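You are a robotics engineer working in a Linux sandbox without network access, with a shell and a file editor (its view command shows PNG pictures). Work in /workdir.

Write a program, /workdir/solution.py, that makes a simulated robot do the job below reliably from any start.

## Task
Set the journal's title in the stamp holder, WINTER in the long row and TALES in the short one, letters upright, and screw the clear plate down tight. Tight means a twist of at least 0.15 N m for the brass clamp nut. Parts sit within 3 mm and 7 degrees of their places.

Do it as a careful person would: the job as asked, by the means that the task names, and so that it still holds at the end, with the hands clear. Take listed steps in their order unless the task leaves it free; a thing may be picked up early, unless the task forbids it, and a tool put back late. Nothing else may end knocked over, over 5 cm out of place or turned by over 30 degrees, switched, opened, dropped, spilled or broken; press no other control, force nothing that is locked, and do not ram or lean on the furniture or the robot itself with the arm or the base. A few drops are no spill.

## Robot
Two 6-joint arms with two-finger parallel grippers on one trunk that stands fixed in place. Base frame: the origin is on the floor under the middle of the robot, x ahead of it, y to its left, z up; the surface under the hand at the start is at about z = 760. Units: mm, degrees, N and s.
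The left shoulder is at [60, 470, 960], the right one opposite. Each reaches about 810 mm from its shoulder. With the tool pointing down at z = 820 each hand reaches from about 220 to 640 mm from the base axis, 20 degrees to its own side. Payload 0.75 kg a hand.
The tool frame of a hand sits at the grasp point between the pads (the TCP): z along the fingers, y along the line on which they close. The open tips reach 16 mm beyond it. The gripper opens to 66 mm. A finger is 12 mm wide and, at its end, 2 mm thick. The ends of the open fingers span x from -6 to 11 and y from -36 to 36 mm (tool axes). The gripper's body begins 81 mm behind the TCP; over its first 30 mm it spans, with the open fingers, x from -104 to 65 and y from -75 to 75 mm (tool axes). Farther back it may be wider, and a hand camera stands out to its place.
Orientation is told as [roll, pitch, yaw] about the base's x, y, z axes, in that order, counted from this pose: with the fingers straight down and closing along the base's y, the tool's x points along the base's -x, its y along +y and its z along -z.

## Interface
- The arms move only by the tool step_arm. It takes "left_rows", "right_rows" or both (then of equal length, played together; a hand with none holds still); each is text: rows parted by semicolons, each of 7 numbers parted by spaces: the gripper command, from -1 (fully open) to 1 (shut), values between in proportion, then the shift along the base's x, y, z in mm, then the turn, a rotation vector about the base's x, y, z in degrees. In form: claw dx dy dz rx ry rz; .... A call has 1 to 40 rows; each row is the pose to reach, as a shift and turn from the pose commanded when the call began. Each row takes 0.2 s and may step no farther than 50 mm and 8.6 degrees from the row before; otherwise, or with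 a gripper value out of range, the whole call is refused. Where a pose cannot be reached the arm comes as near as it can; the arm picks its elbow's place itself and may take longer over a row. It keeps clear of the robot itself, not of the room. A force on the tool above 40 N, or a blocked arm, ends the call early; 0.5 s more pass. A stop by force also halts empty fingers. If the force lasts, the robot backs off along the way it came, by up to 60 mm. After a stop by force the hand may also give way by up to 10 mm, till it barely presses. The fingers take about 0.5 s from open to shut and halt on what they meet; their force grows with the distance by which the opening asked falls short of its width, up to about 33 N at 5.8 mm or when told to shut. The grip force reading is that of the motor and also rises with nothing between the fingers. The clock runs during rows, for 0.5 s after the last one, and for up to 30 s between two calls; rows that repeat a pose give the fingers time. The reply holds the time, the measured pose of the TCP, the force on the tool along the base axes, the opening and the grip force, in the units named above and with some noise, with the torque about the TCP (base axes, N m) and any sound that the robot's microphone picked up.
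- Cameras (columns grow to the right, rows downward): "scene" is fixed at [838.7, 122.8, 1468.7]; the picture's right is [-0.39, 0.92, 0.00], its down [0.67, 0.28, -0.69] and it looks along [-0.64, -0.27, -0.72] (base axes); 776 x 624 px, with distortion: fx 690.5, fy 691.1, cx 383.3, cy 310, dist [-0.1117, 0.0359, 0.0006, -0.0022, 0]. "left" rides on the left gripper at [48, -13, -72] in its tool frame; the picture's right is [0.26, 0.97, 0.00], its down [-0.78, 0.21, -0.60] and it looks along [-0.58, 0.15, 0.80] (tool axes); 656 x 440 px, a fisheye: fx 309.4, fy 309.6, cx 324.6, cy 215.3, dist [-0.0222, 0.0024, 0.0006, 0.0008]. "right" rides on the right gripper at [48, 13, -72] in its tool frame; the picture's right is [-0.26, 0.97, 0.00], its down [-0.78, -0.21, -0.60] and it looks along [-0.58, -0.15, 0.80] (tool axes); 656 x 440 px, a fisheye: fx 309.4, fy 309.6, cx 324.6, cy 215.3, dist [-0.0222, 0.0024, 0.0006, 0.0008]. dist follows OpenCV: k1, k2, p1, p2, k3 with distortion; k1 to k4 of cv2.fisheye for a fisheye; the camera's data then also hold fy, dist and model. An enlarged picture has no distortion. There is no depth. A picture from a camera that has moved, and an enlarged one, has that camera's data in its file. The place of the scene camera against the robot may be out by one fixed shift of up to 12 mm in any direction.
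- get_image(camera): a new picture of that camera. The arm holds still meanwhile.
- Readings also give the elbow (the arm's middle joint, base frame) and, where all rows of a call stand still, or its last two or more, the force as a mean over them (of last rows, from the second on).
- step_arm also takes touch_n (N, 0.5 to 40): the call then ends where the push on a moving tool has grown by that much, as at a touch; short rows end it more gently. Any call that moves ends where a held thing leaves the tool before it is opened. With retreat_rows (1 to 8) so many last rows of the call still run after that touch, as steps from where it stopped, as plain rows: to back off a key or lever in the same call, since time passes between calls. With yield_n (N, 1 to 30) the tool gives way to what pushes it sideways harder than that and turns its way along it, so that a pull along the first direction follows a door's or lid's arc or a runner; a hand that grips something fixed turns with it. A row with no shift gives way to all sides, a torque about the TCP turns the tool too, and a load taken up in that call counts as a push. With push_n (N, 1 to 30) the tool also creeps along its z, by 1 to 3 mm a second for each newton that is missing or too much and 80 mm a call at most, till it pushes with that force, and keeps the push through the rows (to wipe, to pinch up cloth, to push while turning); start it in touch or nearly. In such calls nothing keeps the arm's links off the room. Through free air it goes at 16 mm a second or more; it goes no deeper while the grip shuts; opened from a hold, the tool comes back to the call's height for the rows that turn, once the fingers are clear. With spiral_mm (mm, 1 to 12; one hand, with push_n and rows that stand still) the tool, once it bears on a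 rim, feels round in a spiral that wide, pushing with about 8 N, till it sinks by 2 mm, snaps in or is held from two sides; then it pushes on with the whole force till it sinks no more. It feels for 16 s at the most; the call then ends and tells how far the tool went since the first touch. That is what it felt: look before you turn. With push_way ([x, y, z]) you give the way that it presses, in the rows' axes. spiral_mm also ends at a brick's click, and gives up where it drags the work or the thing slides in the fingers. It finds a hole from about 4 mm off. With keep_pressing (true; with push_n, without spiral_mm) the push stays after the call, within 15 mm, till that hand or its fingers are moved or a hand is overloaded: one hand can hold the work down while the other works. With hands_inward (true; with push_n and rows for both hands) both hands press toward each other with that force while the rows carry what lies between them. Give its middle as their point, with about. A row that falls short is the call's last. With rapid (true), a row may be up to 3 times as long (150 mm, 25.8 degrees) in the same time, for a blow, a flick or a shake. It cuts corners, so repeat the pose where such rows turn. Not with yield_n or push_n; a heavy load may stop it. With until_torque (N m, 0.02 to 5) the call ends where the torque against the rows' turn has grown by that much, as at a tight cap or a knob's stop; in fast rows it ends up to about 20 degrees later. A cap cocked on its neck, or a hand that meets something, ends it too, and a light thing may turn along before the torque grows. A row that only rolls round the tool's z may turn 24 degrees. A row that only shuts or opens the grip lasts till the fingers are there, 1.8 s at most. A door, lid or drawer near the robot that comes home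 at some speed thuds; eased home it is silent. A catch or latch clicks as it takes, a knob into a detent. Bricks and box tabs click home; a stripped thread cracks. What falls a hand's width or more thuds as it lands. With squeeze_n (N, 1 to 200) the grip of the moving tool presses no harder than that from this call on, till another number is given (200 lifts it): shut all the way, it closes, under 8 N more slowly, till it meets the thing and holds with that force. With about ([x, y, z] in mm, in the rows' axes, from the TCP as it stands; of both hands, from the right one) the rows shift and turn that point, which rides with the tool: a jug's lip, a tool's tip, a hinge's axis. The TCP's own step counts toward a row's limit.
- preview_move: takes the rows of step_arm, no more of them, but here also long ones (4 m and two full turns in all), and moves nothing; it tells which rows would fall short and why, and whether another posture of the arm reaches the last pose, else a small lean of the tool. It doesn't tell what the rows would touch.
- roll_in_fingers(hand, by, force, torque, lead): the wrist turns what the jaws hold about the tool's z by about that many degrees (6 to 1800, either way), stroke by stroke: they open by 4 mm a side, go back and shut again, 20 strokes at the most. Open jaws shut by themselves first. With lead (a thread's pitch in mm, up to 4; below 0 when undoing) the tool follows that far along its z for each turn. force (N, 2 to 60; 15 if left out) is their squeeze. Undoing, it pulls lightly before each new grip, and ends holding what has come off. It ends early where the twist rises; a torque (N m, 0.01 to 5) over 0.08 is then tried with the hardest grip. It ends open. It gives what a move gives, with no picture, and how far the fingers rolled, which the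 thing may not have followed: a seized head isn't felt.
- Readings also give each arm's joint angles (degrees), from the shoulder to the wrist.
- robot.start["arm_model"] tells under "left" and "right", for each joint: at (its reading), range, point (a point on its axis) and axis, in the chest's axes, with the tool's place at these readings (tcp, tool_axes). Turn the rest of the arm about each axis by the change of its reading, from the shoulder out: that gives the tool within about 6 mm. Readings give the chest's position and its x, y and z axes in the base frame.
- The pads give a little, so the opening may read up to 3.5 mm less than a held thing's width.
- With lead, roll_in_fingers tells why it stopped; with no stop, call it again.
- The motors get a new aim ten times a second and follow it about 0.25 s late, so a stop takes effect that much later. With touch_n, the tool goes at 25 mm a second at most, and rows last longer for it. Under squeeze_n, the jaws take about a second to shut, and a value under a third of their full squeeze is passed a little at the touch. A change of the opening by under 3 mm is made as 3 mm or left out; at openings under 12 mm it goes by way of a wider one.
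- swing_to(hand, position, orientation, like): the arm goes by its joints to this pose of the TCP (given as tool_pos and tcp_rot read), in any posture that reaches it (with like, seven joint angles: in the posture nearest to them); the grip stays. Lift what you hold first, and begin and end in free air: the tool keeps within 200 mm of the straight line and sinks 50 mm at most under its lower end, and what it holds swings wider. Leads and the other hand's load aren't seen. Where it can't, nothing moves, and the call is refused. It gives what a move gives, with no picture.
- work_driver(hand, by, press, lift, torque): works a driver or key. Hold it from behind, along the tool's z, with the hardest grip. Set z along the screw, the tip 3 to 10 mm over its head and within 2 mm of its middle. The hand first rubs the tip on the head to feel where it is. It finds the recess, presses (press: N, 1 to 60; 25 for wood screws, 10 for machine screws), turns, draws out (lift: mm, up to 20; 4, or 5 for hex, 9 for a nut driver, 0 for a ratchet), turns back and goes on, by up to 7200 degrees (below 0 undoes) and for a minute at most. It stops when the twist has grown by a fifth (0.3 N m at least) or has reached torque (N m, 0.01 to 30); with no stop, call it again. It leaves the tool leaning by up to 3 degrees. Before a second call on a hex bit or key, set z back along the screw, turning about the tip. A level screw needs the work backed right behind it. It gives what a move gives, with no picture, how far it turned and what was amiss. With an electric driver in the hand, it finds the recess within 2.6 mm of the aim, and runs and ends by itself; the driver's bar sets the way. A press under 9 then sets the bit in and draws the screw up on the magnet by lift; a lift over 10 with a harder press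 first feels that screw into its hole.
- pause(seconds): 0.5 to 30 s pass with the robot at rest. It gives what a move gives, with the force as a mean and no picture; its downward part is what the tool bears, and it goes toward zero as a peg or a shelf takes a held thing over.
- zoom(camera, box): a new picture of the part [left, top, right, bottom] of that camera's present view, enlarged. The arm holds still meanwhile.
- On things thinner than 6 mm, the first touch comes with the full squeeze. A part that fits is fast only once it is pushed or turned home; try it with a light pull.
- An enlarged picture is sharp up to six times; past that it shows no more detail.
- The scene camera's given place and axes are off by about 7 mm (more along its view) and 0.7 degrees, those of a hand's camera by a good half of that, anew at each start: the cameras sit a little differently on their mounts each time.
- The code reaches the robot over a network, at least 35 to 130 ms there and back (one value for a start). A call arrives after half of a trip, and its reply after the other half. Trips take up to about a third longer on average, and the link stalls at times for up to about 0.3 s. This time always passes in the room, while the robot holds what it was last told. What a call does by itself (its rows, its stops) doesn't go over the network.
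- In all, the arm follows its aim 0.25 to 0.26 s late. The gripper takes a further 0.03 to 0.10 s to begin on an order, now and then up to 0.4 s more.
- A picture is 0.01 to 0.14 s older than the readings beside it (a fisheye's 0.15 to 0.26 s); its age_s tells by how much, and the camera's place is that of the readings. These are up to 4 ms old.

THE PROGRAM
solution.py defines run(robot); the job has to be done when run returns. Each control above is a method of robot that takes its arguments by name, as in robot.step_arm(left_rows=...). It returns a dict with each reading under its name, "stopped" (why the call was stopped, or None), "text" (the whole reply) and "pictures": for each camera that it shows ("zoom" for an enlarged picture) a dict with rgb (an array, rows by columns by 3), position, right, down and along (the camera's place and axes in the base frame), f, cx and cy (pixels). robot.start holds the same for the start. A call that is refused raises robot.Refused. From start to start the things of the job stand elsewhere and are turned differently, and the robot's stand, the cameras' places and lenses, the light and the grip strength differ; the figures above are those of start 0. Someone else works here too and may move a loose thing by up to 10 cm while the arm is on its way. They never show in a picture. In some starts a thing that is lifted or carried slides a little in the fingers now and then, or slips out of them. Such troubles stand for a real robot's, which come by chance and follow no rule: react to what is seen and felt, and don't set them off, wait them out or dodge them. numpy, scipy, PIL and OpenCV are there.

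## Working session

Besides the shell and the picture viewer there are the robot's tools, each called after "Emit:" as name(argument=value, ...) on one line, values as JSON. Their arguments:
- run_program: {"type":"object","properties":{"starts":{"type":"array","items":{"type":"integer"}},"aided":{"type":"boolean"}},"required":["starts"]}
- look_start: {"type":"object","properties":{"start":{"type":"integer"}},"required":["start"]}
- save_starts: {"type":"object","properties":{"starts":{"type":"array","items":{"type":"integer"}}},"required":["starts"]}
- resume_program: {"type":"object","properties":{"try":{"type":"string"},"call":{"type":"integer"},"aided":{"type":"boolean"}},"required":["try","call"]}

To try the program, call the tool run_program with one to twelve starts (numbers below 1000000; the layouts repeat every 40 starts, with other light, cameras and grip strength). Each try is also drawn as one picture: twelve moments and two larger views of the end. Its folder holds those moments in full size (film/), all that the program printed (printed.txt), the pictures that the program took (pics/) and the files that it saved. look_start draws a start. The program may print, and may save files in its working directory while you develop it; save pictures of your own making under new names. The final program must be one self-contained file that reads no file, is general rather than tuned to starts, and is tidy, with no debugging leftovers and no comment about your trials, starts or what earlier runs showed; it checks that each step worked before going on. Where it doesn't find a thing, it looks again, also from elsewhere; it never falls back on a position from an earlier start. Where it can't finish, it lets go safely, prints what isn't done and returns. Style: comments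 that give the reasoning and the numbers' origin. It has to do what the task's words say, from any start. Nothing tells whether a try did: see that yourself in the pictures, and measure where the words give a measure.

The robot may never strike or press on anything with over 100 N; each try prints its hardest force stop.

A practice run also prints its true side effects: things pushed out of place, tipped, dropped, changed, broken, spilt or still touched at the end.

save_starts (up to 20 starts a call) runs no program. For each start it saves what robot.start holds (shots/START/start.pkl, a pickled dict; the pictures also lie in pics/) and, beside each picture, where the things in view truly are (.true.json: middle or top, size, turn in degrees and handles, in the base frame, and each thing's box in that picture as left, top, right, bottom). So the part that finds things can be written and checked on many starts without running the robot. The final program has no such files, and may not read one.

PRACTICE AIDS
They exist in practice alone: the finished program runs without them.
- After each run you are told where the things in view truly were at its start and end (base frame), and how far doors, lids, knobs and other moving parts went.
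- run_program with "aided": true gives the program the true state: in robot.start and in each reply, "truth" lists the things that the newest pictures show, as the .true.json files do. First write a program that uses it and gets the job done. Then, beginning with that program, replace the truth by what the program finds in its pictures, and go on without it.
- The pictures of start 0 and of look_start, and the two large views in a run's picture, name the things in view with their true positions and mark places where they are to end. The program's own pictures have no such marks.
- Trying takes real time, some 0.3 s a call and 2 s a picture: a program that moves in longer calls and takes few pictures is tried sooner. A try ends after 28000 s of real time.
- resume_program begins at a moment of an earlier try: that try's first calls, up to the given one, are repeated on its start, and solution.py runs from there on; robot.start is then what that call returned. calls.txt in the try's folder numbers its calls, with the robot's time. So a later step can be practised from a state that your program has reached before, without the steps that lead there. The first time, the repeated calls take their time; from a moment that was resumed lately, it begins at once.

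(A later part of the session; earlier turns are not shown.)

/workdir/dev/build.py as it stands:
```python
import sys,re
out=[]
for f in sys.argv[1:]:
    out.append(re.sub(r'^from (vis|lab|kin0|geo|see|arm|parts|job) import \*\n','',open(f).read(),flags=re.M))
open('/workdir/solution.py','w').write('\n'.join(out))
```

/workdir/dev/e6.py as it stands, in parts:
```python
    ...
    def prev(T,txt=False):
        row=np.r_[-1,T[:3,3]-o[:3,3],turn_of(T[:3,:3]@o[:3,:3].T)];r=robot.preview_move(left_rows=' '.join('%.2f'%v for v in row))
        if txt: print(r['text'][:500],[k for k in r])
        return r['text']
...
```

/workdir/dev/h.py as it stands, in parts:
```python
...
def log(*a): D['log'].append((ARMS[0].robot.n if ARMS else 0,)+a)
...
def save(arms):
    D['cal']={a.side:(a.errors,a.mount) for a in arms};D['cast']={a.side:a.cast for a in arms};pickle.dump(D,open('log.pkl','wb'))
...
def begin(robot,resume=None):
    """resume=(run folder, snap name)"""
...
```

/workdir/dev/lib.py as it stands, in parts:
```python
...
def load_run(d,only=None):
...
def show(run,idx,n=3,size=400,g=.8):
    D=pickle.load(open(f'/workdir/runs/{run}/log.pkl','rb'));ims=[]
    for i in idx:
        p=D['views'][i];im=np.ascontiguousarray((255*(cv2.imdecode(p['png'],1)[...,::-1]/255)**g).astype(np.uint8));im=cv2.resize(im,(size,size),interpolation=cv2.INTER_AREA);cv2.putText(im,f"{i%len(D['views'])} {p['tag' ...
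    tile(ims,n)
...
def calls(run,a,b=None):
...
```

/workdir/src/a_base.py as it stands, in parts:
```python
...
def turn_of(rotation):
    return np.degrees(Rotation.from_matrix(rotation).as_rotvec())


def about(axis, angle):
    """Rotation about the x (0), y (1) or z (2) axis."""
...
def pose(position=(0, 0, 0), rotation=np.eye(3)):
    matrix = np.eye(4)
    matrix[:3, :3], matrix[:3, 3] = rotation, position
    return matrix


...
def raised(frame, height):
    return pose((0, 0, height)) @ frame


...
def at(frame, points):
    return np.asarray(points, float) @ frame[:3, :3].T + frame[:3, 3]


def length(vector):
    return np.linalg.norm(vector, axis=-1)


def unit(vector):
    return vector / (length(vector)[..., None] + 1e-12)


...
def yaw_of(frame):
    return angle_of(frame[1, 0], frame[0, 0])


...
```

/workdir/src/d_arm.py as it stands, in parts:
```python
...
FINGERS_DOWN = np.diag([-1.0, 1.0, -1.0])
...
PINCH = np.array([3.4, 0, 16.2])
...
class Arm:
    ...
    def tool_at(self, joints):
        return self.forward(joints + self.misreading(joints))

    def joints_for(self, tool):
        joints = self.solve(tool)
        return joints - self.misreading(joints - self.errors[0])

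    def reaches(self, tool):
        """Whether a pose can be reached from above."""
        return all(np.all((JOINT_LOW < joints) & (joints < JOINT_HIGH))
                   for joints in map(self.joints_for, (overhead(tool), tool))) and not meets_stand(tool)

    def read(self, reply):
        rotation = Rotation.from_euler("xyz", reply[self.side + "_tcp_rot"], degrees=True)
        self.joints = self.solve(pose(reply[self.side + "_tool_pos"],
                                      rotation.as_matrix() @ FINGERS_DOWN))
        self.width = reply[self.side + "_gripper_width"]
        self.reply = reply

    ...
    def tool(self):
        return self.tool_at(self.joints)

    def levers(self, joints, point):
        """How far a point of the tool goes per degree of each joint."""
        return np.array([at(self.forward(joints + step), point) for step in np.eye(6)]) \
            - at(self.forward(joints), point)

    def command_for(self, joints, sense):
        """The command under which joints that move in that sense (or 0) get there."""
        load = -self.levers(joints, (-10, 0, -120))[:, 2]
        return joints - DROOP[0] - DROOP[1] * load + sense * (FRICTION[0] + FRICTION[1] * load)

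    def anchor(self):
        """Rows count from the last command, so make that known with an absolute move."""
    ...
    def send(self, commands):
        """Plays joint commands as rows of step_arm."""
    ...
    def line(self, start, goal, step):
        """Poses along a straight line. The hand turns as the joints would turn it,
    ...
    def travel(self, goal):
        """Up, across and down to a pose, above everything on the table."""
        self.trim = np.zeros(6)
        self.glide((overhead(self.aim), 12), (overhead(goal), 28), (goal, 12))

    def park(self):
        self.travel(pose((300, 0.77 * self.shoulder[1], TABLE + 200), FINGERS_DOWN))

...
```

```bash
cd /workdir/dev; cat > t.py <<'EOF'
from lib import *
for s in(4,0,3): calls(f'015_start{s}',-7);print()
D,A,_=load_run('015_start28',lambda i,p:False)
for l in D['log']:
    if l[1]=='local': print(l[0],round(l[2],3),l[3][:3,3],round(yaw_of(l[3]),2),l[4][:3,3],turn_of(FINGERS_DOWN@l[4][:3,:3]))
    if l[1]=='stir': print(l)
    if l[1]=='move': print(l[2],l[3],end=': ')
calls('015_start28',-18)
show('015_start28',[-5,-4,-1],3,440)
EOF
python3 t.py
```

```text
229 step 429.0 grip/move_stamp/move_stamp l [310.1 357.3 962.8] d[10.1 -4.6  2.8] rot3.3 w65.9 F[-0.2, -0.5, -0.5] r [331.   46.6 850.6] d[-0.3 -0.7  1.4] rot0.1 w22.8 F[-2.1, -5.9, -2.1] 
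230 step 430.9 glide/settle/take r [331.4  46.6 831.9] d[-0.4 -0.  -0.4] rot0.2 w22.8 F[5.7, 12.6, 1.1] 
231 step 432.3 glide/lower/take r [331.4  45.5 827. ] d[-0.4 -1.2 -0.8] rot0.3 w22.8 F[7.4, 14.5, 0.6] 
232 step 433.8 glide/lower/take r [331.8  46.  824.4] d[-0.  -0.7  1.1] rot0.2 w22.8 F[1.2, 2.3, -0.7] 
233 step 435.2 glide/lower/take r [331.2  45.7 821.7] d[-0.7 -0.9  3. ] rot0.4 w22.8 F[-5.9, -12.5, -1.3] 
234 step 436.5 glide/lower/take r [331.7  46.4 817.9] d[-0.2 -0.2  3.7] rot0.2 w22.8 F[-7.1, -12.6, -0.1] 
235 step 437.3 lower/take/move_stamp r [331.6  45.9 818.8] d[-0.3 -0.7  1.4] rot0.3 w22.8 F[-6.0, -10.6, -1.4] 

121 step 272.8 grip/move_stamp/move_stamp l [298.2 363.9 959.2] d[-1.8  2.  -0.8] rot1.7 w65.9 F[-0.2, 1.0, -0.3] r [369.  111.8 846.3] d[-0.9  1.5  1. ] rot0.3 w22.7 F[3.2, 4.5, -1.3] 
122 step 274.9 glide/settle/take r [367.9 111.2 829.3] d[-2.4  0.3  1.2] rot0.3 w22.7 F[-5.4, -8.0, -1.5] 
123 step 276.9 glide/settle/take r [369.5 110.9 827.8] d[-0.8 -0.1 -0.3] rot0.5 w22.7 F[-3.2, -5.2, -1.6] 
124 step 278.4 glide/lower/take r [369.7 111.4 822. ] d[-0.6  0.5 -1.6] rot0.4 w22.7 F[-1.3, -1.4, -1.0] 
125 step 279.9 glide/lower/take r [370.  111.2 818.1] d[-0.3  0.3 -1. ] rot0.4 w22.7 F[2.6, 4.4, -0.9] 
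126 step 281.4 glide/lower/take r [371.1 112.2 818.4] d[0.8 1.3 3.8] rot0.4 w22.7 F[-7.4, -11.6, -1.3] 
127 step 282.2 lower/take/move_stamp r [370.8 111.8 818.6] d[0.6 0.9 0.7] rot0.3 w22.7 F[-2.5, -5.8, -1.5] 

194 step 399.0 grip/move_stamp/move_stamp l [303.6 360.1 961.2] d[ 3.6 -1.8  1.2] rot2.6 w66.0 F[-0.2, 0.1, 0.3] r [416.3 -20.9 848.4] d[-1.   0.7 -0.8] rot0.3 w22.8 F[1.9, 1.7, -1.2] 
195 step 400.8 glide/settle/take r [415.  -21.5 831.8] d[-2.  -0.2 -0.9] rot0.2 w22.8 F[-3.0, -3.8, -1.9] 
196 step 402.9 glide/settle/take r [415.8 -21.3 831.4] d[-1.2  0.1 -1.3] rot0.2 w22.8 F[8.3, 10.5, 0.0] 
197 step 404.5 glide/lower/take r [417.1 -19.9 831.1] d[0.1 1.5 2.9] rot0.4 w22.8 F[3.0, 5.3, -0.1] 
198 step 405.9 glide/lower/take r [417.9 -21.1 825. ] d[0.9 0.2 1.4] rot0.6 w22.8 F[4.5, 5.0, 0.5] 
199 step 407.4 glide/lower/take r [418.7 -20.1 825.2] d[1.8 1.2 6.1] rot0.7 w22.8 F[-7.2, -9.9, 0.4] 
200 step 408.2 lower/take/move_stamp r [418.3 -20.6 827.7] d[1.3 0.7 3. ] rot0.6 w22.8 F[-3.8, -4.2, -2.4] 

W right: 99 0.132 [0.1 0.2 0. ] 0.15 [11.07  0.28  5.5 ] [ -0.22 -30.07  -0.32]
(117, 'stir', 1.5, np.float64(1.2907369180804835))
T right: 137 0.106 [0.2 0.  0. ] -0.25 [12.45  0.07  2.28] [  0.38 -29.54  -0.32]
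144 0.106 [-0.2 -0.2  0. ] -0.0 [12.46  0.08  2.27] [  0.48 -29.61  -0.34]
T right: 183 0.127 [ 0.  -0.1  0. ] -0.0 [9.87 0.29 6.14] [ -0.59 -31.51   0.1 ]
I left: I right: 252 0.106 [-0.3  0.1  0. ] 0.2 [6.79 0.17 5.28] [ -0.34 -15.47  -0.23]
259 0.109 [-0.1  0.2  0. ] -0.2 [6.8  0.18 5.27] [ -0.45 -15.36  -0.32]
(280, 'stir', 1.5, np.float64(14.55065742146985))
(285, 'stir', 2.2, np.float64(1.7583578327975147))
N left: N right: 335 0.103 [ 0.  -0.3  0. ] 0.1 [6.85 0.16 4.57] [ -0.2  -14.92  -0.51]
344 0.106 [0.1 0.  0. ] -0.1 [6.85 0.16 4.58] [ -0.35 -14.86  -0.56]
(364, 'stir', 1.5, np.float64(5.545812753671953))
(365, 'stir', 2.2, np.float64(0.10133896813067622))
E left: E right: 418 0.113 [0.2 0.  0. ] 0.0 [-0.23  0.06  2.8 ] [ 25.43  -0.27 178.02]
426 0.111 [ 0.3 -0.3  0. ] 0.1 [-0.22  0.08  2.78] [ 25.43  -0.17 177.89]
R left: R right: 492 0.086 [-0.4  0.5  0. ] -0.2 [3.37 0.25 2.34] [-0.62  0.2  -0.35]
A left: A right: 557 0.11 [-0.8 -0.5  0. ] 0.15 [3.73 0.23 4.39] [-0.75  0.32 -0.23]
574 0.113 [0.  0.2 0. ] -0.1 [3.7  0.2  4.44] [-0.82  0.32 -0.46]
592 0.115 [ 0.9 -0.3  0. ] 0.1 [3.7  0.17 4.47] [-0.73  0.21 -0.55]
L left: L right: 660 0.111 [2.7 0.  0. ] -0.2 [ 4.14  0.15 -1.87] [-0.55 -0.45 -0.11]
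679 0.112 [1.8 0.3 0. ] 0.1 [ 4.12  0.08 -1.82] [-0.56 -0.53 -0.54]
694 0.112 [-0.4 -0.2  0. ] -0.1 [ 4.11  0.1  -1.79] [-0.68 -0.62 -0.62]
(713, 'stir', 1.5, np.float64(7.002829847629414))
(716, 'stir', 2.2, np.float64(7.176797569828864))
(719, 'stir', 3, np.float64(3.2559838924236146))
723 0.111 [3.4 0.  0. ] 0.2 [ 4.09  0.11 -1.81] [-0.73 -0.53 -0.7 ]
723 zoom  insert/move_stamp/move_stamp 
724 step 1315.5 glide/insert/move_stamp r [ 527.3 -145.5  853.5] d[-0.5  0.8 -3.2] rot0.3 w12.9 F[3.7, 2.5, -0.2] 
725 step 1317.0 glide/lower/insert r [ 528.5 -144.7  849. ] d[ 0.7  1.6 -1.7] rot0.3 w12.9 F[4.3, 3.4, 0.0] 
726 step 1318.5 glide/lower/insert r [ 527.7 -145.2  841.2] d[-0.1  1.1 -3.6] rot0.3 w12.9 F[0.3, -0.2, -1.3] 
727 step 1319.9 glide/lower/insert r [ 527.8 -145.5  832.2] d[ 0.   0.8 -6.5] rot0.3 w12.9 F[10.9, 6.3, -1.8] 
728 step 1321.3 glide/lower/insert r [ 527.5 -144.9  828.8] d[-0.3  1.4 -4.9] rot0.3 w12.9 F[9.1, 6.3, -1.2] 
729 step 1323.5 glide/settle/insert r [ 527.5 -144.8  830.2] d[-0.3  1.5 -3.5] rot0.0 w12.9 F[7.7, 5.3, -1.0] 
730 step 1325.5 glide/settle/insert r [ 525.9 -146.6  830.2] d[-1.9 -0.3 -3.6] rot0.5 w12.9 F[-2.5, -0.1, -1.6] 
731 step 1327.6 glide/settle/insert r [ 527.  -145.6  832.8] d[-0.8  0.7 -1. ] rot0.2 w12.9 F[6.8, 4.5, -0.7] 
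732 step 1329.6 glide/settle/insert r [ 528.  -146.2  833.6] d[ 0.2  0.1 -0.1] rot0.6 w12.9 F[9.5, 6.8, -1.1] 
733 step 1330.8 glide/lower/insert r [ 526.5 -146.7  833.2] d[-1.2 -0.4  2.4] rot0.3 w12.9 F[-6.5, -4.5, -1.6] 
734 step 1332.0 glide/lower/insert r [ 527.4 -145.9  830.4] d[-0.3  0.4  2.6] rot0.4 w12.9 F[-6.2, -5.2, -1.3] 
735 step 1333.2 glide/lower/insert r [ 527.1 -146.7  826.4] d[-0.6 -0.4  1.7] rot0.4 w12.9 F[-2.8, -1.9, -2.6] 
736 step 1334.4 glide/lower/insert r [ 527.6 -146.5  824.2] d[-0.1 -0.2  2.5] rot0.5 w12.9 F[-6.6, -4.2, -1.7] 
737 step 1335.7 glide/lower/insert r [ 528.3 -145.9  824.3] d[0.6 0.4 5.5] rot0.6 w12.9 F[-5.7, -4.5, 0.8] 
738 step 1336.5 lower/insert/move_stamp r [ 527.8 -146.1  824.9] d[0.1 0.2 1.2] rot0.4 w12.9 F[-5.9, -4.0, -1.6] 
739 step 1338.7 glide/insert/move_stamp r [ 528.2 -145.6  845.4] d[0.4 0.7 1.6] rot0.4 w12.9 F[1.5, 1.1, -1.7] 
```

View /workdir/dev/p.png

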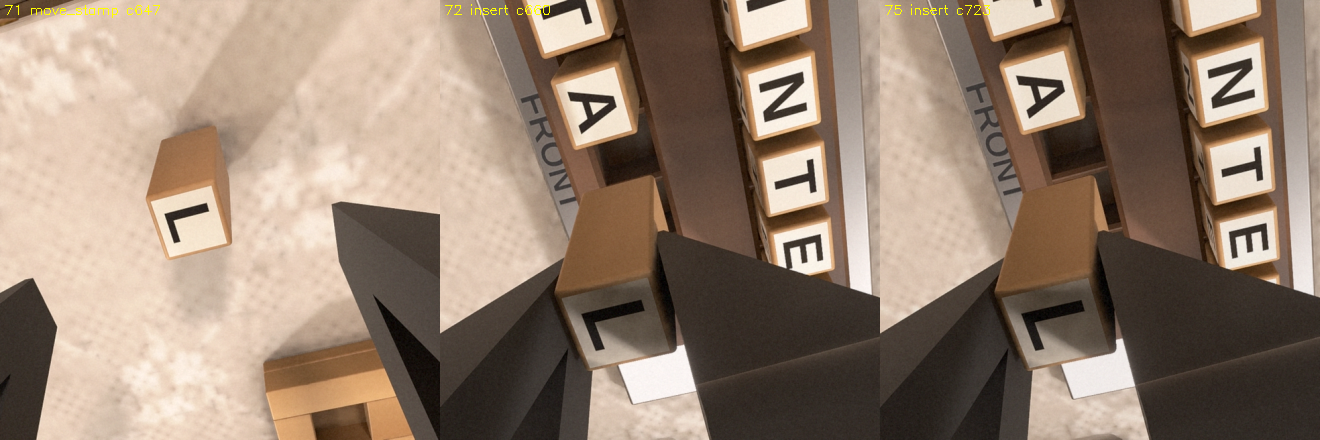

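```bash
cd /workdir/dev; cat >> lib.py <<'EOF'
def jl(run,a,b,side='right'):
    D,A,_=load_run(run,lambda i,p:False);A=A[side];pq=pc=None
    for n,k,r,t,_,w,aim,cm in D['calls']:
        if a<=n<=b and k=='step_arm':
            A.read(r);q=A.joints;c=cm[side][1];tg=A.joints_for(aim[side])+cm[side][0]
            if pq is not None: print(n,w[1][:6],'dtg',(tg-pq[1])[[0,1,2,4]],'dq',(q-pq[0])[[0,1,2,4]],'q-tg',(q-tg)[[0,1,2,4]],'dz %.1f'%(A.tool[2,3]-aim[side][2,3]),r[side+'_ft_force'])
            else: print('q',q,'lever z',A.levers(q,(0,0,0))[:,2],'droop',q-A.command_for(q,0),'fric',A.command_for(q,1)-A.command_for(q,0))
            pq=q,tg
EOF
python3 -c "
from lib import *
jl('015_start3',193,200);jl('015_start4',228,235);jl('015_start0',120,127);jl('015_start28',720,738)"
```

```text
q [ 52.66  53.87  44.41  -1.55  80.95 146.69] lever z [  0.   -10.05  -5.19  -0.06  -0.02   0.  ] droop [ 0.    1.47  0.36  0.03 -0.04  0.  ] fric [0.1  0.96 0.44 0.1  0.18 0.14]
195 settle dtg [ 0.04  0.91  1.44 -2.35] dq [-0.03  0.41  2.44 -2.91] q-tg [ 0.12 -0.26  0.69 -0.3 ] dz -0.9 [-3.0, -3.8, -1.9]
196 settle dtg [ 0.   -0.05  0.   -0.19] dq [ 0.03  0.23 -0.36  0.11] q-tg [ 0.15  0.01  0.33 -0.01] dz -1.3 [8.3, 10.5, 0.0]
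197 lower dtg [ 0.    0.2   0.34 -0.67] dq [-0.04  0.13 -0.2  -0.38] q-tg [ 0.11 -0.05 -0.21  0.28] dz 2.9 [3.0, 5.3, -0.1]
198 lower dtg [ 0.    0.29  0.32 -0.61] dq [ 0.03  0.42  0.36 -0.61] q-tg [ 0.14  0.08 -0.17  0.28] dz 1.4 [4.5, 5.0, 0.5]
199 lower dtg [ 0.    0.3   0.3  -0.59] dq [-0.01  0.15 -0.33 -0.04] q-tg [ 0.12 -0.07 -0.79  0.82] dz 6.1 [-7.2, -9.9, 0.4]
200 take dtg [ 0.   -0.37 -0.37  0.74] dq [ 0.01 -0.12 -0.26  0.6 ] q-tg [ 0.14  0.18 -0.68  0.69] dz 3.0 [-3.8, -4.2, -2.4]
q [ 62.12  56.97  37.04   1.68  87.58 154.34] lever z [  0.   -10.07  -5.09   0.13   0.13   0.  ] droop [ 0.    1.49  0.36  0.01 -0.07  0.  ] fric [0.1  0.97 0.44 0.1  0.18 0.14]
230 settle dtg [-0.08  0.55  2.15 -2.71] dq [-0.02  0.99  1.64 -2.54] q-tg [ 0.03  0.16 -0.24  0.25] dz -0.4 [5.7, 12.6, 1.1]
231 lower dtg [ 0.    0.2   0.42 -0.68] dq [-0.03 -0.01  0.97 -0.86] q-tg [-0.   -0.06  0.31  0.07] dz -0.8 [7.4, 14.5, 0.6]
232 lower dtg [ 0.    0.24  0.38 -0.63] dq [ 0.    0.2   0.1  -0.44] q-tg [ 0.   -0.1   0.03  0.26] dz 1.1 [1.2, 2.3, -0.7]
233 lower dtg [ 0.    0.26  0.35 -0.62] dq [-0.    0.21  0.1  -0.13] q-tg [-0.   -0.15 -0.22  0.74] dz 3.0 [-5.9, -12.5, -1.3]
234 lower dtg [ 0.    0.27  0.32 -0.6 ] dq [ 0.01  0.07  0.6  -1.02] q-tg [ 0.01 -0.36  0.05  0.32] dz 3.7 [-7.1, -12.6, -0.1]
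235 take dtg [ 0.   -0.2  -0.23  0.42] dq [-0.02  0.06 -0.29  0.45] q-tg [-0.01 -0.11 -0.01  0.35] dz 1.4 [-6.0, -10.6, -1.4]
q [ 57.55  56.54  44.49  18.6   57.07 131.51] lever z [  0.   -11.39  -6.43   0.94  -1.18   0.  ] droop [ 0.    1.58  0.36 -0.07  0.12  0.  ] fric [0.1  1.01 0.44 0.1  0.18 0.14]
122 settle dtg [-0.02  1.53  0.36 -1.67] dq [ 0.05  1.34  0.55 -1.25] q-tg [ 0.22 -0.23  0.14  0.23] dz 1.2 [-5.4, -8.0, -1.5]
123 settle dtg [ 0.    0.06  0.   -0.26] dq [-0.05  0.01  0.3  -0.59] q-tg [ 0.17 -0.28  0.44 -0.11] dz -0.3 [-3.2, -5.2, -1.6]
124 lower dtg [ 0.    0.33  0.2  -0.57] dq [-0.    0.79 -0.46 -0.13] q-tg [ 0.17  0.18 -0.21  0.34] dz -1.6 [-1.3, -1.4, -1.0]
125 lower dtg [ 0.    0.36  0.17 -0.49] dq [-0.05  0.05  0.77 -1.03] q-tg [ 0.12 -0.13  0.38 -0.2 ] dz -1.0 [2.6, 4.4, -0.9]
126 lower dtg [ 0.    0.37  0.15 -0.48] dq [-0.01  0.49 -1.07  0.58] q-tg [ 0.11 -0.01 -0.83  0.86] dz 3.8 [-7.4, -11.6, -1.3]
127 take dtg [ 0.   -0.27 -0.11  0.35] dq [ 0.   -0.06  0.04  0.12] q-tg [ 0.11  0.21 -0.69  0.63] dz 0.7 [-2.5, -5.8, -1.5]
q [ 34.75  52.46  49.39  -0.38  79.08 121.43] lever z [ 0.   -9.83 -5.03  0.01  0.09  0.  ] droop [ 0.    1.45  0.36  0.04 -0.04  0.  ] fric [0.1  0.95 0.44 0.1  0.18 0.14]
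721 travel dtg [ 0.   -1.5  -3.25  4.79] dq [-0.   -1.61 -2.87  5.01] q-tg [ 0.14  0.32 -0.3   0.17] dz -1.6 [-3.4, -2.8, -1.3]
724 insert dtg [-0.25 -0.15  2.2  -2.04] dq [-0.29 -0.28  2.78 -2.67] q-tg [ 0.11  0.18  0.27 -0.46] dz -3.2 [3.7, 2.5, -0.2]
725 lower dtg [ 0.    0.31  0.57 -0.88] dq [-0.02  0.76 -0.6  -0.08] q-tg [ 0.09  0.63 -0.89  0.34] dz -1.7 [4.3, 3.4, 0.0]
726 lower dtg [ 0.    0.33  0.53 -0.86] dq [ 0.03  0.21  1.11 -1.27] q-tg [ 0.12  0.52 -0.31 -0.07] dz -3.6 [0.3, -0.2, -1.3]
727 lower dtg [ 0.    0.35  0.49 -0.84] dq [-0.03  0.52  0.73 -1.25] q-tg [ 0.09  0.69 -0.07 -0.48] dz -6.5 [10.9, 6.3, -1.8]
728 lower dtg [ 0.    0.31  0.37 -0.68] dq [ 0.08  0.16  0.35 -0.6 ] q-tg [ 0.18  0.54 -0.1  -0.39] dz -4.9 [9.1, 6.3, -1.2]
729 settle dtg [0. 0. 0. 0.] dq [-0.02 -0.13 -0.02  0.1 ] q-tg [ 0.16  0.41 -0.12 -0.29] dz -3.5 [7.7, 5.3, -1.0]
730 settle dtg [ 0.   -0.21  0.    0.25] dq [ 0.01 -0.2   0.4   0.26] q-tg [ 0.16  0.43  0.28 -0.28] dz -3.6 [-2.5, -0.1, -1.6]
731 settle dtg [ 0.   -0.22  0.   -0.13] dq [-0.01 -0.38  0.23 -0.48] q-tg [ 0.15  0.27  0.51 -0.64] dz -1.0 [6.8, 4.5, -0.7]
732 settle dtg [ 0.   -0.06  0.    0.03] dq [ 0.01 -0.07 -0.02 -0.06] q-tg [ 0.16  0.27  0.48 -0.73] dz -0.1 [9.5, 6.8, -1.1]
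733 lower dtg [ 0.    0.18  0.21 -0.32] dq [-0.01 -0.15  0.36  0.04] q-tg [ 0.15 -0.07  0.64 -0.36] dz 2.4 [-6.5, -4.5, -1.6]
734 lower dtg [ 0.   0.2  0.2 -0.4] dq [ 0.02  0.3  -0.03 -0.49] q-tg [ 0.17  0.04  0.4  -0.45] dz 2.6 [-6.2, -5.2, -1.3]
735 lower dtg [ 0.    0.2   0.19 -0.4 ] dq [-0.03  0.34  0.12 -0.18] q-tg [ 0.15  0.17  0.33 -0.24] dz 1.7 [-2.8, -1.9, -2.6]
736 lower dtg [ 0.    0.21  0.18 -0.39] dq [-0.01  0.08  0.27 -0.58] q-tg [ 0.14  0.05  0.42 -0.42] dz 2.5 [-6.6, -4.2, -1.7]
737 lower dtg [ 0.    0.21  0.17 -0.39] dq [-0.01 -0.01  0.02 -0.29] q-tg [ 0.13 -0.18  0.26 -0.32] dz 5.5 [-5.7, -4.5, 0.8]
738 insert dtg [ 0.   -0.35 -0.3   0.65] dq [ 0.01  0.02 -0.18  0.38] q-tg [ 0.13  0.2   0.38 -0.59] dz 1.2 [-5.9, -4.0, -1.6]
```

```bash
cd /workdir/dev; cat > t.py <<'EOF'
from lib import *
import collections
S=collections.defaultdict(list)
for run in ('015_start0','015_start28','015_start4','015_start3'):
    D,A,_=load_run(run,lambda i,p:False);n0=D['snaps']['survey']['n'];prev={};pw=None;k2=0
    for n,k,r,t,_,w,aim,cm in D['calls']:
        if k!='step_arm' or n<=n0: continue
        for s,a in A.items():
            if s in prev and length(prev[s][:3,3]-aim[s][:3,3])+ (w[1]=='settle' and s==act)>.01:
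                act=s;a.read(r);tg=a.tool_at(a.joints_for(aim[s])+cm[s][0]*0);e=at(a.tool,PINCH)-at(a.tool_at(a.joints_for(aim[s])+cm[s][0]),PINCH);rad=unit((aim[s][:3,3]-a.shoulder)*(1,1,0))
                key='/'.join(w[1:3]);k2=k2+1 if key==pw else 0;pw=key
                S[key,min(k2,2)].append([e@rad,np.cross(rad,e)[2],e[2],*(a.joints-a.joints_for(aim[s])-cm[s][0])[[0,1,2,4]]])
            prev[s]=aim[s]
for k,v in sorted(S.items()):
    v=np.array(v)
    if len(v)>5: print(k,len(v),v.mean(0),v.std(0))
EOF
python3 t.py
```

```text
Traceback (most recent call last):
  File "/workdir/dev/t.py", line 9, in <module>
    if s in prev and length(prev[s][:3,3]-aim[s][:3,3])+ (w[1]=='settle' and s==act)>.01:
                                                                                ^^^
NameError: name 'act' is not defined. Did you mean: 'at'?
```

```bash
cd /workdir/dev; sed -i 's/pw=None;k2=0/pw=act=None;k2=0/' t.py; python3 t.py; cp t.py t_scat.py; sed -n 1,60p e4.py
```

```text
('insert/move_stamp', 0) 45 [-0.13  0.45 -0.67  0.04  0.02  0.1  -0.1 ] [0.9  1.1  1.95 0.11 0.23 0.43 0.33]
('insert/move_stamp', 1) 10 [ 0.12  0.38 -1.16  0.04  0.02  0.19 -0.26] [0.95 0.83 2.73 0.08 0.36 0.42 0.2 ]
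('let_go/move_stamp', 0) 22 [-0.25  0.01  0.17 -0.   -0.1   0.16 -0.1 ] [0.9  0.62 1.55 0.07 0.2  0.26 0.23]
('lower/insert', 0) 55 [-0.45  0.38 -0.6   0.03 -0.04  0.19 -0.09] [0.98 1.   2.56 0.09 0.24 0.38 0.29]
('lower/insert', 1) 50 [-0.67  0.22 -0.56  0.02 -0.07  0.23 -0.08] [0.85 0.78 1.79 0.08 0.2  0.38 0.31]
('lower/insert', 2) 165 [-0.55  0.11  0.01  0.01 -0.12  0.2  -0.08] [0.83 0.66 1.99 0.07 0.23 0.35 0.28]
('lower/set_down', 0) 6 [-0.17 -0.63  0.11 -0.08 -0.03  0.03  0.02] [0.89 0.67 0.59 0.08 0.15 0.33 0.18]
('lower/set_down', 1) 6 [-0.25 -0.61  0.5  -0.08 -0.06  0.02  0.09] [0.79 0.6  0.73 0.08 0.12 0.32 0.21]
('lower/set_down', 2) 24 [ 0.19 -0.53  1.17 -0.06 -0.09 -0.06  0.12] [0.86 0.62 1.76 0.07 0.22 0.24 0.22]
('lower/take', 0) 26 [-0.93  0.26 -0.56  0.03 -0.03  0.15  0.04] [0.89 0.94 1.46 0.08 0.18 0.31 0.28]
('lower/take', 1) 26 [-0.95  0.16 -0.79  0.02 -0.02  0.18  0.  ] [0.79 0.68 1.34 0.07 0.18 0.31 0.27]
('lower/take', 2) 73 [-0.84  0.01 -0.09  0.   -0.07  0.15  0.05] [0.76 0.67 1.91 0.06 0.24 0.33 0.29]
('set_down/move_stamp', 0) 12 [ 0.44 -0.55  0.27 -0.06 -0.01 -0.04 -0.05] [0.84 0.62 1.36 0.07 0.18 0.22 0.25]
('settle/insert', 0) 22 [-0.41  0.18 -0.3   0.01 -0.05  0.13 -0.05] [1.08 0.6  1.97 0.07 0.28 0.34 0.22]
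('settle/insert', 1) 17 [-0.81  0.12 -1.11  0.02 -0.02  0.26 -0.08] [0.92 0.56 2.51 0.07 0.3  0.42 0.32]
('settle/insert', 2) 29 [-0.48  0.17 -0.97  0.01 -0.02  0.23 -0.16] [0.46 0.74 1.76 0.07 0.22 0.27 0.26]
('settle/take', 0) 26 [-0.27  0.45  0.33  0.04 -0.08  0.1  -0.  ] [0.62 0.84 1.84 0.09 0.26 0.33 0.26]
('settle/take', 1) 12 [-0.69  0.76 -0.41  0.05 -0.04  0.14  0.  ] [0.87 0.98 1.74 0.08 0.29 0.38 0.25]
('stir/insert', 0) 8 [ 0.39  1.33  0.24  0.14 -0.07  0.1  -0.19] [0.85 1.81 2.29 0.18 0.23 0.4  0.4 ]
('take/move_stamp', 0) 26 [ 0.22  0.02  0.11  0.02  0.01 -0.05 -0.01] [0.76 0.66 1.22 0.07 0.2  0.33 0.3 ]
('travel/insert', 0) 26 [-1.1   1.95  1.82  0.26 -0.49  0.53 -0.11] [6.55 9.92 4.53 1.35 1.49 2.27 0.56]
('travel/move_stamp', 0) 22 [-0.31  0.57  1.96  0.05 -0.1  -0.18  0.35] [0.52 1.12 6.51 0.12 0.32 0.87 1.1 ]
('travel/park', 0) 12 [ 2.24 -4.12 -1.97 -0.9   0.59 -0.16 -0.46] [5.2  9.12 1.94 1.93 1.1  0.77 0.55]
('travel/set_down', 0) 6 [ 0.83 12.29 17.63  0.93 -1.08 -1.54  2.03] [ 4.07 20.35 24.16  1.53  1.43  2.31  2.87]
def run(robot):
    D['start']={k:v for k,v in robot.start.items() if k!='pictures'};robot=Proxy(robot);arms=[Arm(robot,s) for s in('left','right')]
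    try: go(robot,arms)
    except Exception: print(traceback.format_exc()[-500:])
    save(arms)
def park(a): a.travel(pose((300,np.sign(a.shoulder[1])*360,960),FINGERS_DOWN))
def go(robot,arms):
    L,R=arms;rng=np.random.default_rng(int(robot.start['right_tool_pos'][0]*10))
    st=Arm.steer;Arm.steer=lambda a,p,free=True:st(a,p,False)
    for a in arms: a.anchor();park(a)
    def rec(tag,*x): log(tag,R.command.copy(),R.joints.copy(),R.sense.copy(),np.array(R.reply['right_ft_force']),*x)
    for k in range(36):
        while 1:
            G=pose((rng.uniform(250,500),rng.uniform(-450,80),870),about(2,rng.choice([90,-90,rng.uniform(0,360)]))@about(1,rng.choice([0,0,20,-20]))@FINGERS_DOWN)
            if R.reaches(G) and R.reaches(raised(G,45)): break
        q=R.joints_for(G);R.travel(raised(G,40));rec('travel',R.joints_for(raised(G,40)))
        sp=(1,2.5,6)[k%3];R.steer(R.path(R.tool,raised(G,12),6)+R.path(raised(G,12),G,sp));rec('down',q,sp)
        if k%2: R.send([R.joints-DROOP]*2);rec('relax',q)
        else: R.send([R.command]*2);rec('hold',q)
        R.send([R.command]*5);rec('hold2',q,k%2)
        for j in range(3):
            d=np.zeros(6);d[3:5]=rng.uniform(-.6,.6,2);q0=R.joints;c=R.command.copy();m=(k//2+j)%3;s=np.sign(d[3:5]);F=np.array([.15,.2]);end=(q0+d-DROOP)[3:5]+s*F
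            def w(x): y=c.copy();y[3:5]=x;return y
            if m==0: R.send([w(end)]*2)
            if m==1: R.send([w(end-s*a) for a in(.6,1.2,1.2,.9,.6,.3,0,0)])
            if m==2: R.send([w(end-s*F+a) for a in(.7,-.6,.5,-.42,.36,-.3,.25,-.2,.15,-.1,0,0)])
            rec('wrist',q0,d,m)
        q0=R.joints;c=R.command.copy();d=rng.uniform(.3,1.);c[1]=q0[1]-DROOP[1]+FRICTION[1]+d;R.send([c]*2);rec('shoulder',q0,d)
        R.sense[:]=0;R.glide(raised(G,20),5);rec('up',R.joints_for(raised(G,20)))
        q=R.joints_for(raised(G,10));c=q-DROOP;R.send([c+(FRICTION+.15)*a for a in(-1,-1.8,1.6,-1.45,1.3,-1.2,1.1,-1,.9,-.8,.7,-.6,.4,-.2,0,0)]);rec('dither',q)
```

```bash
cd /workdir/dev; cat > e8.py <<'EOF'
def mv(a,legs,mode):
    cs,last,sense=[],a.joints_for(a.aim),getattr(a,'sense',np.zeros(6))
    for goal,step in legs:
        for tool in a.line(a.aim,goal,step):
            q=a.joints_for(tool);m=abs(q-last)>.06;sense,last=np.where(m,np.sign(q-last),sense),np.where(m,q,last)
            if mode=='down': sense=np.sign(q-a.joints_for(raised(tool,3)))*(1,1,1,0,1,0)*(0,1,1,1,1,1)
            cs.append(a.command_for(q,sense*{'none':0,'half':.5}.get(mode,1)))
        a.aim=goal
    a.sense=sense;c0=a.command_for(q,0)
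    if mode=='relax': cs+=[cs[-1],c0]
    if mode=='slow': cs=[a.command+(cs[0]-a.command)*t for t in(.33,.66)]+cs+[cs[-1]]*2+[cs[-1]+(c0-cs[-1])*t for t in(.33,.66,1)]
    a.send(cs);log(mode,len(legs),legs[-1][1],q,a.joints.copy(),a.aim,a.tool,a.reply['right_ft_force'])
def run(robot):
    job=begin(robot);L,R=job.arms;rng=np.random.default_rng(int(robot.start['right_tool_pos'][0]*10))
    try:
        for a in job.arms: a.anchor();a.park()
        for k in range(10):
            while 1:
                G=pose((rng.uniform(300,560),rng.uniform(-250,100),860),about(2,rng.choice([90,-90]))@about(1,rng.choice([0,0,20,-20]))@FINGERS_DOWN)
                if R.reaches(G) and R.joints_for(G)[2]<75: break
            R.travel(raised(G,30))
            for mode,sp in(('relax',4),('keep',4),('none',4),('half',4),('slow',4),('down',4),('keep',12),('keep',1.5)):
                mv(R,[(raised(G,32),8),(raised(G,20),sp+.01)],mode)
                for z in(15,10,5): mv(R,[(raised(G,z),sp+1.01 if sp>2 else sp)],mode)
    except Exception: print(traceback.format_exc()[-300:])
    save(job.arms)
EOF
python3 build.py ../src/*.py h.py e8.py
```

```text
(no output)
```

Emit:
run_program(starts=[28,3])

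```text
start 28: the program ran to its end; ended at 521 s after 334 calls; force stops 0; side effects: none; picture: runs/016_start28/film.png
truly, at the start (base frame, mm): letter a stamp middle [516.0, 153.0, 787.0], turned -90.0 degrees; letter e stamp middle [547.0, 152.0, 781.0], turned 3.0 degrees; letter e stamp middle [594.0, 59.0, 781.0], turned -58.0 degrees; letter i stamp middle [470.0, 153.0, 787.0], turned -90.0 degrees; letter l stamp middle [470.0, 119.0, 787.0], turned -90.0 degrees; letter n stamp middle [556.0, 65.0, 781.0], turned 66.0 degrees; letter r stamp middle [424.0, 153.0, 787.0], turned -90.0 degrees; letter s stamp middle [424.0, 119.0, 787.0], turned -90.0 degrees; letter t stamp middle [424.0, 85.0, 787.0], turned -90.0 degrees; letter t stamp middle [424.0, 51.0, 787.0], turned -90.0 degrees; letter w stamp middle [424.0, 17.0, 787.0], turned -90.0 degrees; clear clamp plate middle [472.0, -368.0, 779.0], turned -90.0 degrees; brass clamp nut middle [404.0, -451.0, 775.0], turned 137.0 degrees; brass clamp nut middle [547.0, -408.0, 767.0], turned 116.0 degrees; letter o stamp middle [470.0, 51.0, 787.0], turned -90.0 degrees; letter stand middle [470.0, 85.0, 768.0], turned -90.0 degrees
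truly, at the end (base frame, mm): letter a stamp middle [516.0, 153.0, 787.0], turned -90.0 degrees; letter e stamp middle [547.0, 152.0, 781.0], turned 3.0 degrees; letter e stamp middle [594.0, 59.0, 781.0], turned -58.0 degrees; letter i stamp middle [470.0, 153.0, 787.0], turned -90.0 degrees; letter l stamp middle [470.0, 119.0, 787.0], turned -90.0 degrees; letter n stamp middle [556.0, 65.0, 781.0], turned 66.0 degrees; letter r stamp middle [424.0, 153.0, 787.0], turned -90.0 degrees; letter s stamp middle [424.0, 119.0, 787.0], turned -90.0 degrees; letter t stamp middle [424.0, 85.0, 787.0], turned -90.0 degrees; letter t stamp middle [424.0, 51.0, 787.0], turned -90.0 degrees; letter w stamp middle [424.0, 17.0, 787.0], turned -90.0 degrees; clear clamp plate middle [472.0, -368.0, 779.0], turned -90.0 degrees; brass clamp nut middle [404.0, -451.0, 775.0], turned 137.0 degrees; brass clamp nut middle [547.0, -408.0, 767.0], turned 116.0 degrees; letter p stamp middle [470.0, 17.0, 787.0], turned -90.0 degrees; letter o stamp middle [470.0, 51.0, 787.0], turned -90.0 degrees

start 3: the program ran to its end; ended at 511 s after 334 calls; force stops 0; side effects: none; picture: runs/016_start3/film.png
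truly, at the start (base frame, mm): letter a stamp middle [416.0, 53.0, 787.0], turned -90.0 degrees; letter e stamp middle [416.0, -15.0, 787.0], turned -90.0 degrees; letter e stamp middle [467.0, 56.0, 767.0], turned -72.0 degrees; letter i stamp middle [370.0, 53.0, 787.0], turned -90.0 degrees; letter l stamp middle [457.0, -39.0, 781.0], turned 142.0 degrees; letter n stamp middle [498.0, -48.0, 781.0], turned 28.0 degrees; letter r stamp middle [324.0, 53.0, 787.0], turned -90.0 degrees; letter s stamp middle [324.0, 19.0, 787.0], turned -90.0 degrees; letter t stamp middle [446.0, 3.0, 781.0], turned 20.0 degrees; letter t stamp middle [324.0, -49.0, 787.0], turned -90.0 degrees; letter w stamp middle [264.0, -38.0, 767.0], turned -144.0 degrees; clear clamp plate middle [380.0, -477.0, 779.0], turned -93.0 degrees; brass clamp nut middle [315.0, -439.0, 775.0], turned -93.0 degrees; brass clamp nut middle [475.0, -519.0, 767.0], turned 1.0 degrees; letter d stamp middle [416.0, 19.0, 787.0], turned -90.0 degrees; letter o stamp middle [370.0, -49.0, 787.0], turned -90.0 degrees
truly, at the end (base frame, mm): letter a stamp middle [416.0, 53.0, 787.0], turned -90.0 degrees; letter e stamp middle [416.0, -15.0, 787.0], turned -90.0 degrees; letter e stamp middle [467.0, 56.0, 767.0], turned -72.0 degrees; letter i stamp middle [370.0, 53.0, 787.0], turned -90.0 degrees; letter l stamp middle [457.0, -39.0, 781.0], turned 142.0 degrees; letter n stamp middle [498.0, -48.0, 781.0], turned 28.0 degrees; letter r stamp middle [324.0, 53.0, 787.0], turned -90.0 degrees; letter s stamp middle [324.0, 19.0, 787.0], turned -90.0 degrees; letter t stamp middle [446.0, 3.0, 781.0], turned 20.0 degrees; letter t stamp middle [324.0, -49.0, 787.0], turned -90.0 degrees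; letter w stamp middle [264.0, -38.0, 767.0], turned -144.0 degrees; clear clamp plate middle [380.0, -477.0, 779.0], turned -93.0 degrees; brass clamp nut middle [315.0, -439.0, 775.0], turned -93.0 degrees; brass clamp nut middle [475.0, -519.0, 767.0], turned 1.0 degrees; letter d stamp middle [416.0, 19.0, 787.0], turned -90.0 degrees; letter o stamp middle [370.0, -49.0, 787.0], turned -90.0 degrees
```

```bash
cd /workdir/dev; cat > t.py <<'EOF'
from lib import *
import collections
S=collections.defaultdict(list)
for run in ('016_start28','016_start3'):
    D,A,_=load_run(run,lambda i,p:False);a=A['right']
    for n,mode,nl,sp,q,j,aim,T,F in D['log']:
        e=at(T,PINCH)-at(aim,PINCH);rad=unit((aim[:3,3]-a.shoulder)*(1,1,0));S[mode,nl,round(sp,1)].append([e@rad,np.cross(rad,e)[2],e[2],*(j-q)[[1,2,4]]])
for k,v in sorted(S.items(),key=lambda x:(x[0][1],x[0])):
    v=np.array(v);print(k,len(v),v.mean(0),v.std(0),abs(v[:,2]).max().round(1))
EOF
python3 t.py
```

```text
('down', 1, 5.0) 60 [-2.81 -0.24 -2.42 -0.31  1.04 -0.38] [1.75 0.8  3.03 0.37 0.7  0.35] 8.4
('half', 1, 5.0) 60 [-0.86  0.04  5.02 -0.87  0.68 -0.19] [1.12 0.86 2.1  0.41 0.63 0.35] 8.3
('keep', 1, 1.5) 60 [-2.55  0.02  0.63 -0.69  1.18 -0.43] [1.35 0.83 2.08 0.39 0.69 0.41] 9.0
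('keep', 1, 5.0) 60 [-2.11  0.16  0.64 -0.51  0.83 -0.24] [1.44 0.98 1.72 0.42 0.81 0.44] 10.1
('keep', 1, 13.0) 60 [-2.54  0.    0.16 -0.66  1.21 -0.48] [1.44 0.93 1.6  0.5  0.88 0.48] 7.0
('none', 1, 5.0) 60 [-0.94  0.17  3.9  -0.7   0.57 -0.13] [1.43 0.92 4.09 0.58 0.77 0.4 ] 12.6
('relax', 1, 5.0) 60 [-1.81  0.34  0.92 -0.52  0.8  -0.27] [1.63 1.15 2.07 0.4  0.73 0.35] 8.9
('slow', 1, 5.0) 60 [-2.35  0.12  0.49 -0.56  0.94 -0.29] [1.74 0.94 2.55 0.29 0.7  0.37] 8.8
('down', 2, 4.0) 20 [-3.51 -0.04 -6.3   0.05  1.1  -0.42] [1.82 0.79 4.48 0.49 0.78 0.42] 12.2
('half', 2, 4.0) 20 [-1.51  0.15  1.95 -0.63  0.8  -0.28] [1.23 0.91 1.61 0.37 0.62 0.38] 4.5
('keep', 2, 1.5) 20 [-2.47  0.05  1.04 -0.73  1.17 -0.42] [1.48 0.88 3.29 0.45 0.63 0.39] 10.3
('keep', 2, 4.0) 20 [-2.34  0.26  1.12 -0.59  0.88 -0.19] [1.69 1.02 2.47 0.42 0.86 0.47] 7.7
('keep', 2, 12.0) 20 [-2.45 -0.02  0.03 -0.69  1.29 -0.57] [1.49 0.83 2.17 0.54 0.95 0.56] 6.4
('none', 2, 4.0) 20 [-1.75  0.31 -0.87 -0.23  0.59 -0.16] [1.37 1.04 2.63 0.44 0.73 0.38] 7.5
('relax', 2, 4.0) 20 [-2.01  0.31  0.81 -0.57  0.91 -0.32] [1.44 1.31 2.07 0.35 0.66 0.36] 8.0
('slow', 2, 4.0) 20 [-2.3   0.07  0.67 -0.63  1.06 -0.38] [1.18 0.99 2.27 0.42 0.63 0.36] 6.2
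```

```bash
cd /workdir/dev; cat > t.py <<'EOF'
from lib import *
for run in ('016_start28','016_start3'):
    D,A,_=load_run(run,lambda i,p:False);a=A['right'];R=[]
    for n,mode,nl,sp,q,j,aim,T,F in D['log']:
        e=at(T,PINCH)-at(aim,PINCH);rad=unit((aim[:3,3]-a.shoulder)*(1,1,0));R.append([*q[[0,1,2,3,4]],*e,*(j-q),mode in('keep','relax','slow')])
    R=np.array(R).reshape(10,32,-1)
    for r in R:
        r=r[r[:,-1]>0];print(r[:,:5].mean(0).round(0),'e',r[:,5:8].mean(0),r[:,5:8].std(0),'dq',r[:,8:14].mean(0),r[:,[9,10,12]].std(0))
    print({k for c in D['calls'] for k in c[2]}-set(D['calls'][0][2]))
EOF
python3 t.py
```

```text
[47. 51. 44.  0. 84.] e [-0.5  -0.75  0.33] [0.4  0.64 1.19] dq [-0.   -0.27  0.44 -0.03 -0.14  0.15] [0.23 0.46 0.33]
[29. 43. 61. -0. 77.] e [-1.23 -0.88  0.67] [0.53 0.41 0.63] dq [ 0.02 -0.28  0.38 -0.1   0.03 -0.14] [0.16 0.29 0.2 ]
[ 35.  53.  44. -16.  95.] e [-0.98 -1.19  0.93] [0.33 0.51 1.19] dq [-0.   -0.38  0.58 -0.1  -0.07  0.08] [0.19 0.4  0.29]
[33. 42. 62. -0. 76.] e [-1.82 -1.16  0.3 ] [0.75 0.57 1.1 ] dq [ 0.06 -0.37  0.62 -0.15 -0.08  0.21] [0.18 0.38 0.24]
[34. 54. 42. 17. 74.] e [-2.75 -0.44  0.19] [0.56 0.39 1.87] dq [ 0.09 -0.77  1.45  0.11 -0.56 -0.08] [0.22 0.39 0.28]
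[55. 53. 43. 12. 68.] e [-3.1  -1.31  0.55] [0.43 0.71 0.92] dq [ 0.26 -0.87  1.51 -0.27 -0.57  0.23] [0.24 0.57 0.43]
[54. 43. 61.  0. 77.] e [-3.03 -1.8   0.85] [0.35 0.5  0.83] dq [ 0.14 -0.84  1.38  0.01 -0.56  0.13] [0.12 0.26 0.22]
[53. 54. 39.  0. 87.] e [-2.38 -2.79  1.42] [0.47 0.55 2.46] dq [ 0.06 -1.38  2.37 -0.1  -0.95  0.16] [0.31 0.51 0.38]
[34. 48. 51. -0. 81.] e [-3.12 -2.43  0.47] [0.7  0.45 1.13] dq [-0.05 -1.05  1.89  0.06 -0.75  0.05] [0.16 0.32 0.19]
[55. 41. 66. 14. 57.] e [-3.43 -2.49  0.75] [0.31 0.58 0.83] dq [ 0.11 -0.97  1.67  0.21 -0.78 -0.22] [0.12 0.15 0.18]
{"left joints allow a turn about the tool's z of", "right joints allow a turn about the tool's z of"}
[61. 57. 33. -0. 90.] e [-0.18  0.55  4.03] [0.57 0.81 3.02] dq [ 0.05 -0.49  0.18 -0.01 -0.06  0.06] [0.42 0.6  0.33]
[59. 56. 36.  0. 88.] e [ 0.7  -0.22  3.15] [0.74 0.99 4.87] dq [-0.07 -0.26 -0.09 -0.01  0.16  0.06] [0.52 0.72 0.46]
[38. 52. 43. -0. 85.] e [-0.03 -1.81 -1.4 ] [0.77 0.64 2.6 ] dq [-0.14  0.06  0.15 -0.    0.1  -0.12] [0.16 0.4  0.34]
[ 39.  46.  57. -16.  90.] e [-0.69 -0.92  0.21] [0.57 0.5  0.76] dq [-0.03 -0.2   0.35  0.01 -0.05 -0.06] [0.19 0.35 0.19]
[59. 40. 67. 12. 56.] e [-0.98 -1.03  0.23] [0.69 0.78 0.79] dq [ 0.   -0.29  0.5   0.11 -0.17 -0.15] [0.14 0.26 0.2 ]
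[53. 53. 42. -0. 86.] e [-1.56 -2.05 -0.66] [0.6  0.52 1.45] dq [-0.02 -0.72  1.5   0.06 -0.64 -0.08] [0.34 0.57 0.34]
[25. 42. 62.  0. 76.] e [-1.89 -2.49  0.32] [0.64 0.46 1.67] dq [-0.17 -0.57  0.99  0.03 -0.31 -0.16] [0.17 0.29 0.28]
[53. 43. 63. 14. 59.] e [-2.28 -2.57 -0.68] [0.81 0.52 0.89] dq [ 0.06 -0.64  1.28 -0.06 -0.51 -0.15] [0.1  0.16 0.16]
[58. 46. 56. 12. 61.] e [-1.68 -3.24  0.12] [0.5  0.66 1.62] dq [-0.   -0.88  1.6  -0.02 -0.64 -0.15] [0.14 0.38 0.32]
[52. 39. 69. 15. 57.] e [-2.32 -3.69  0.42] [0.68 0.72 0.97] dq [-0.04 -0.85  1.43  0.03 -0.43 -0.32] [0.2  0.23 0.15]
{"left joints allow a turn about the tool's z of", "right joints allow a turn about the tool's z of"}
```

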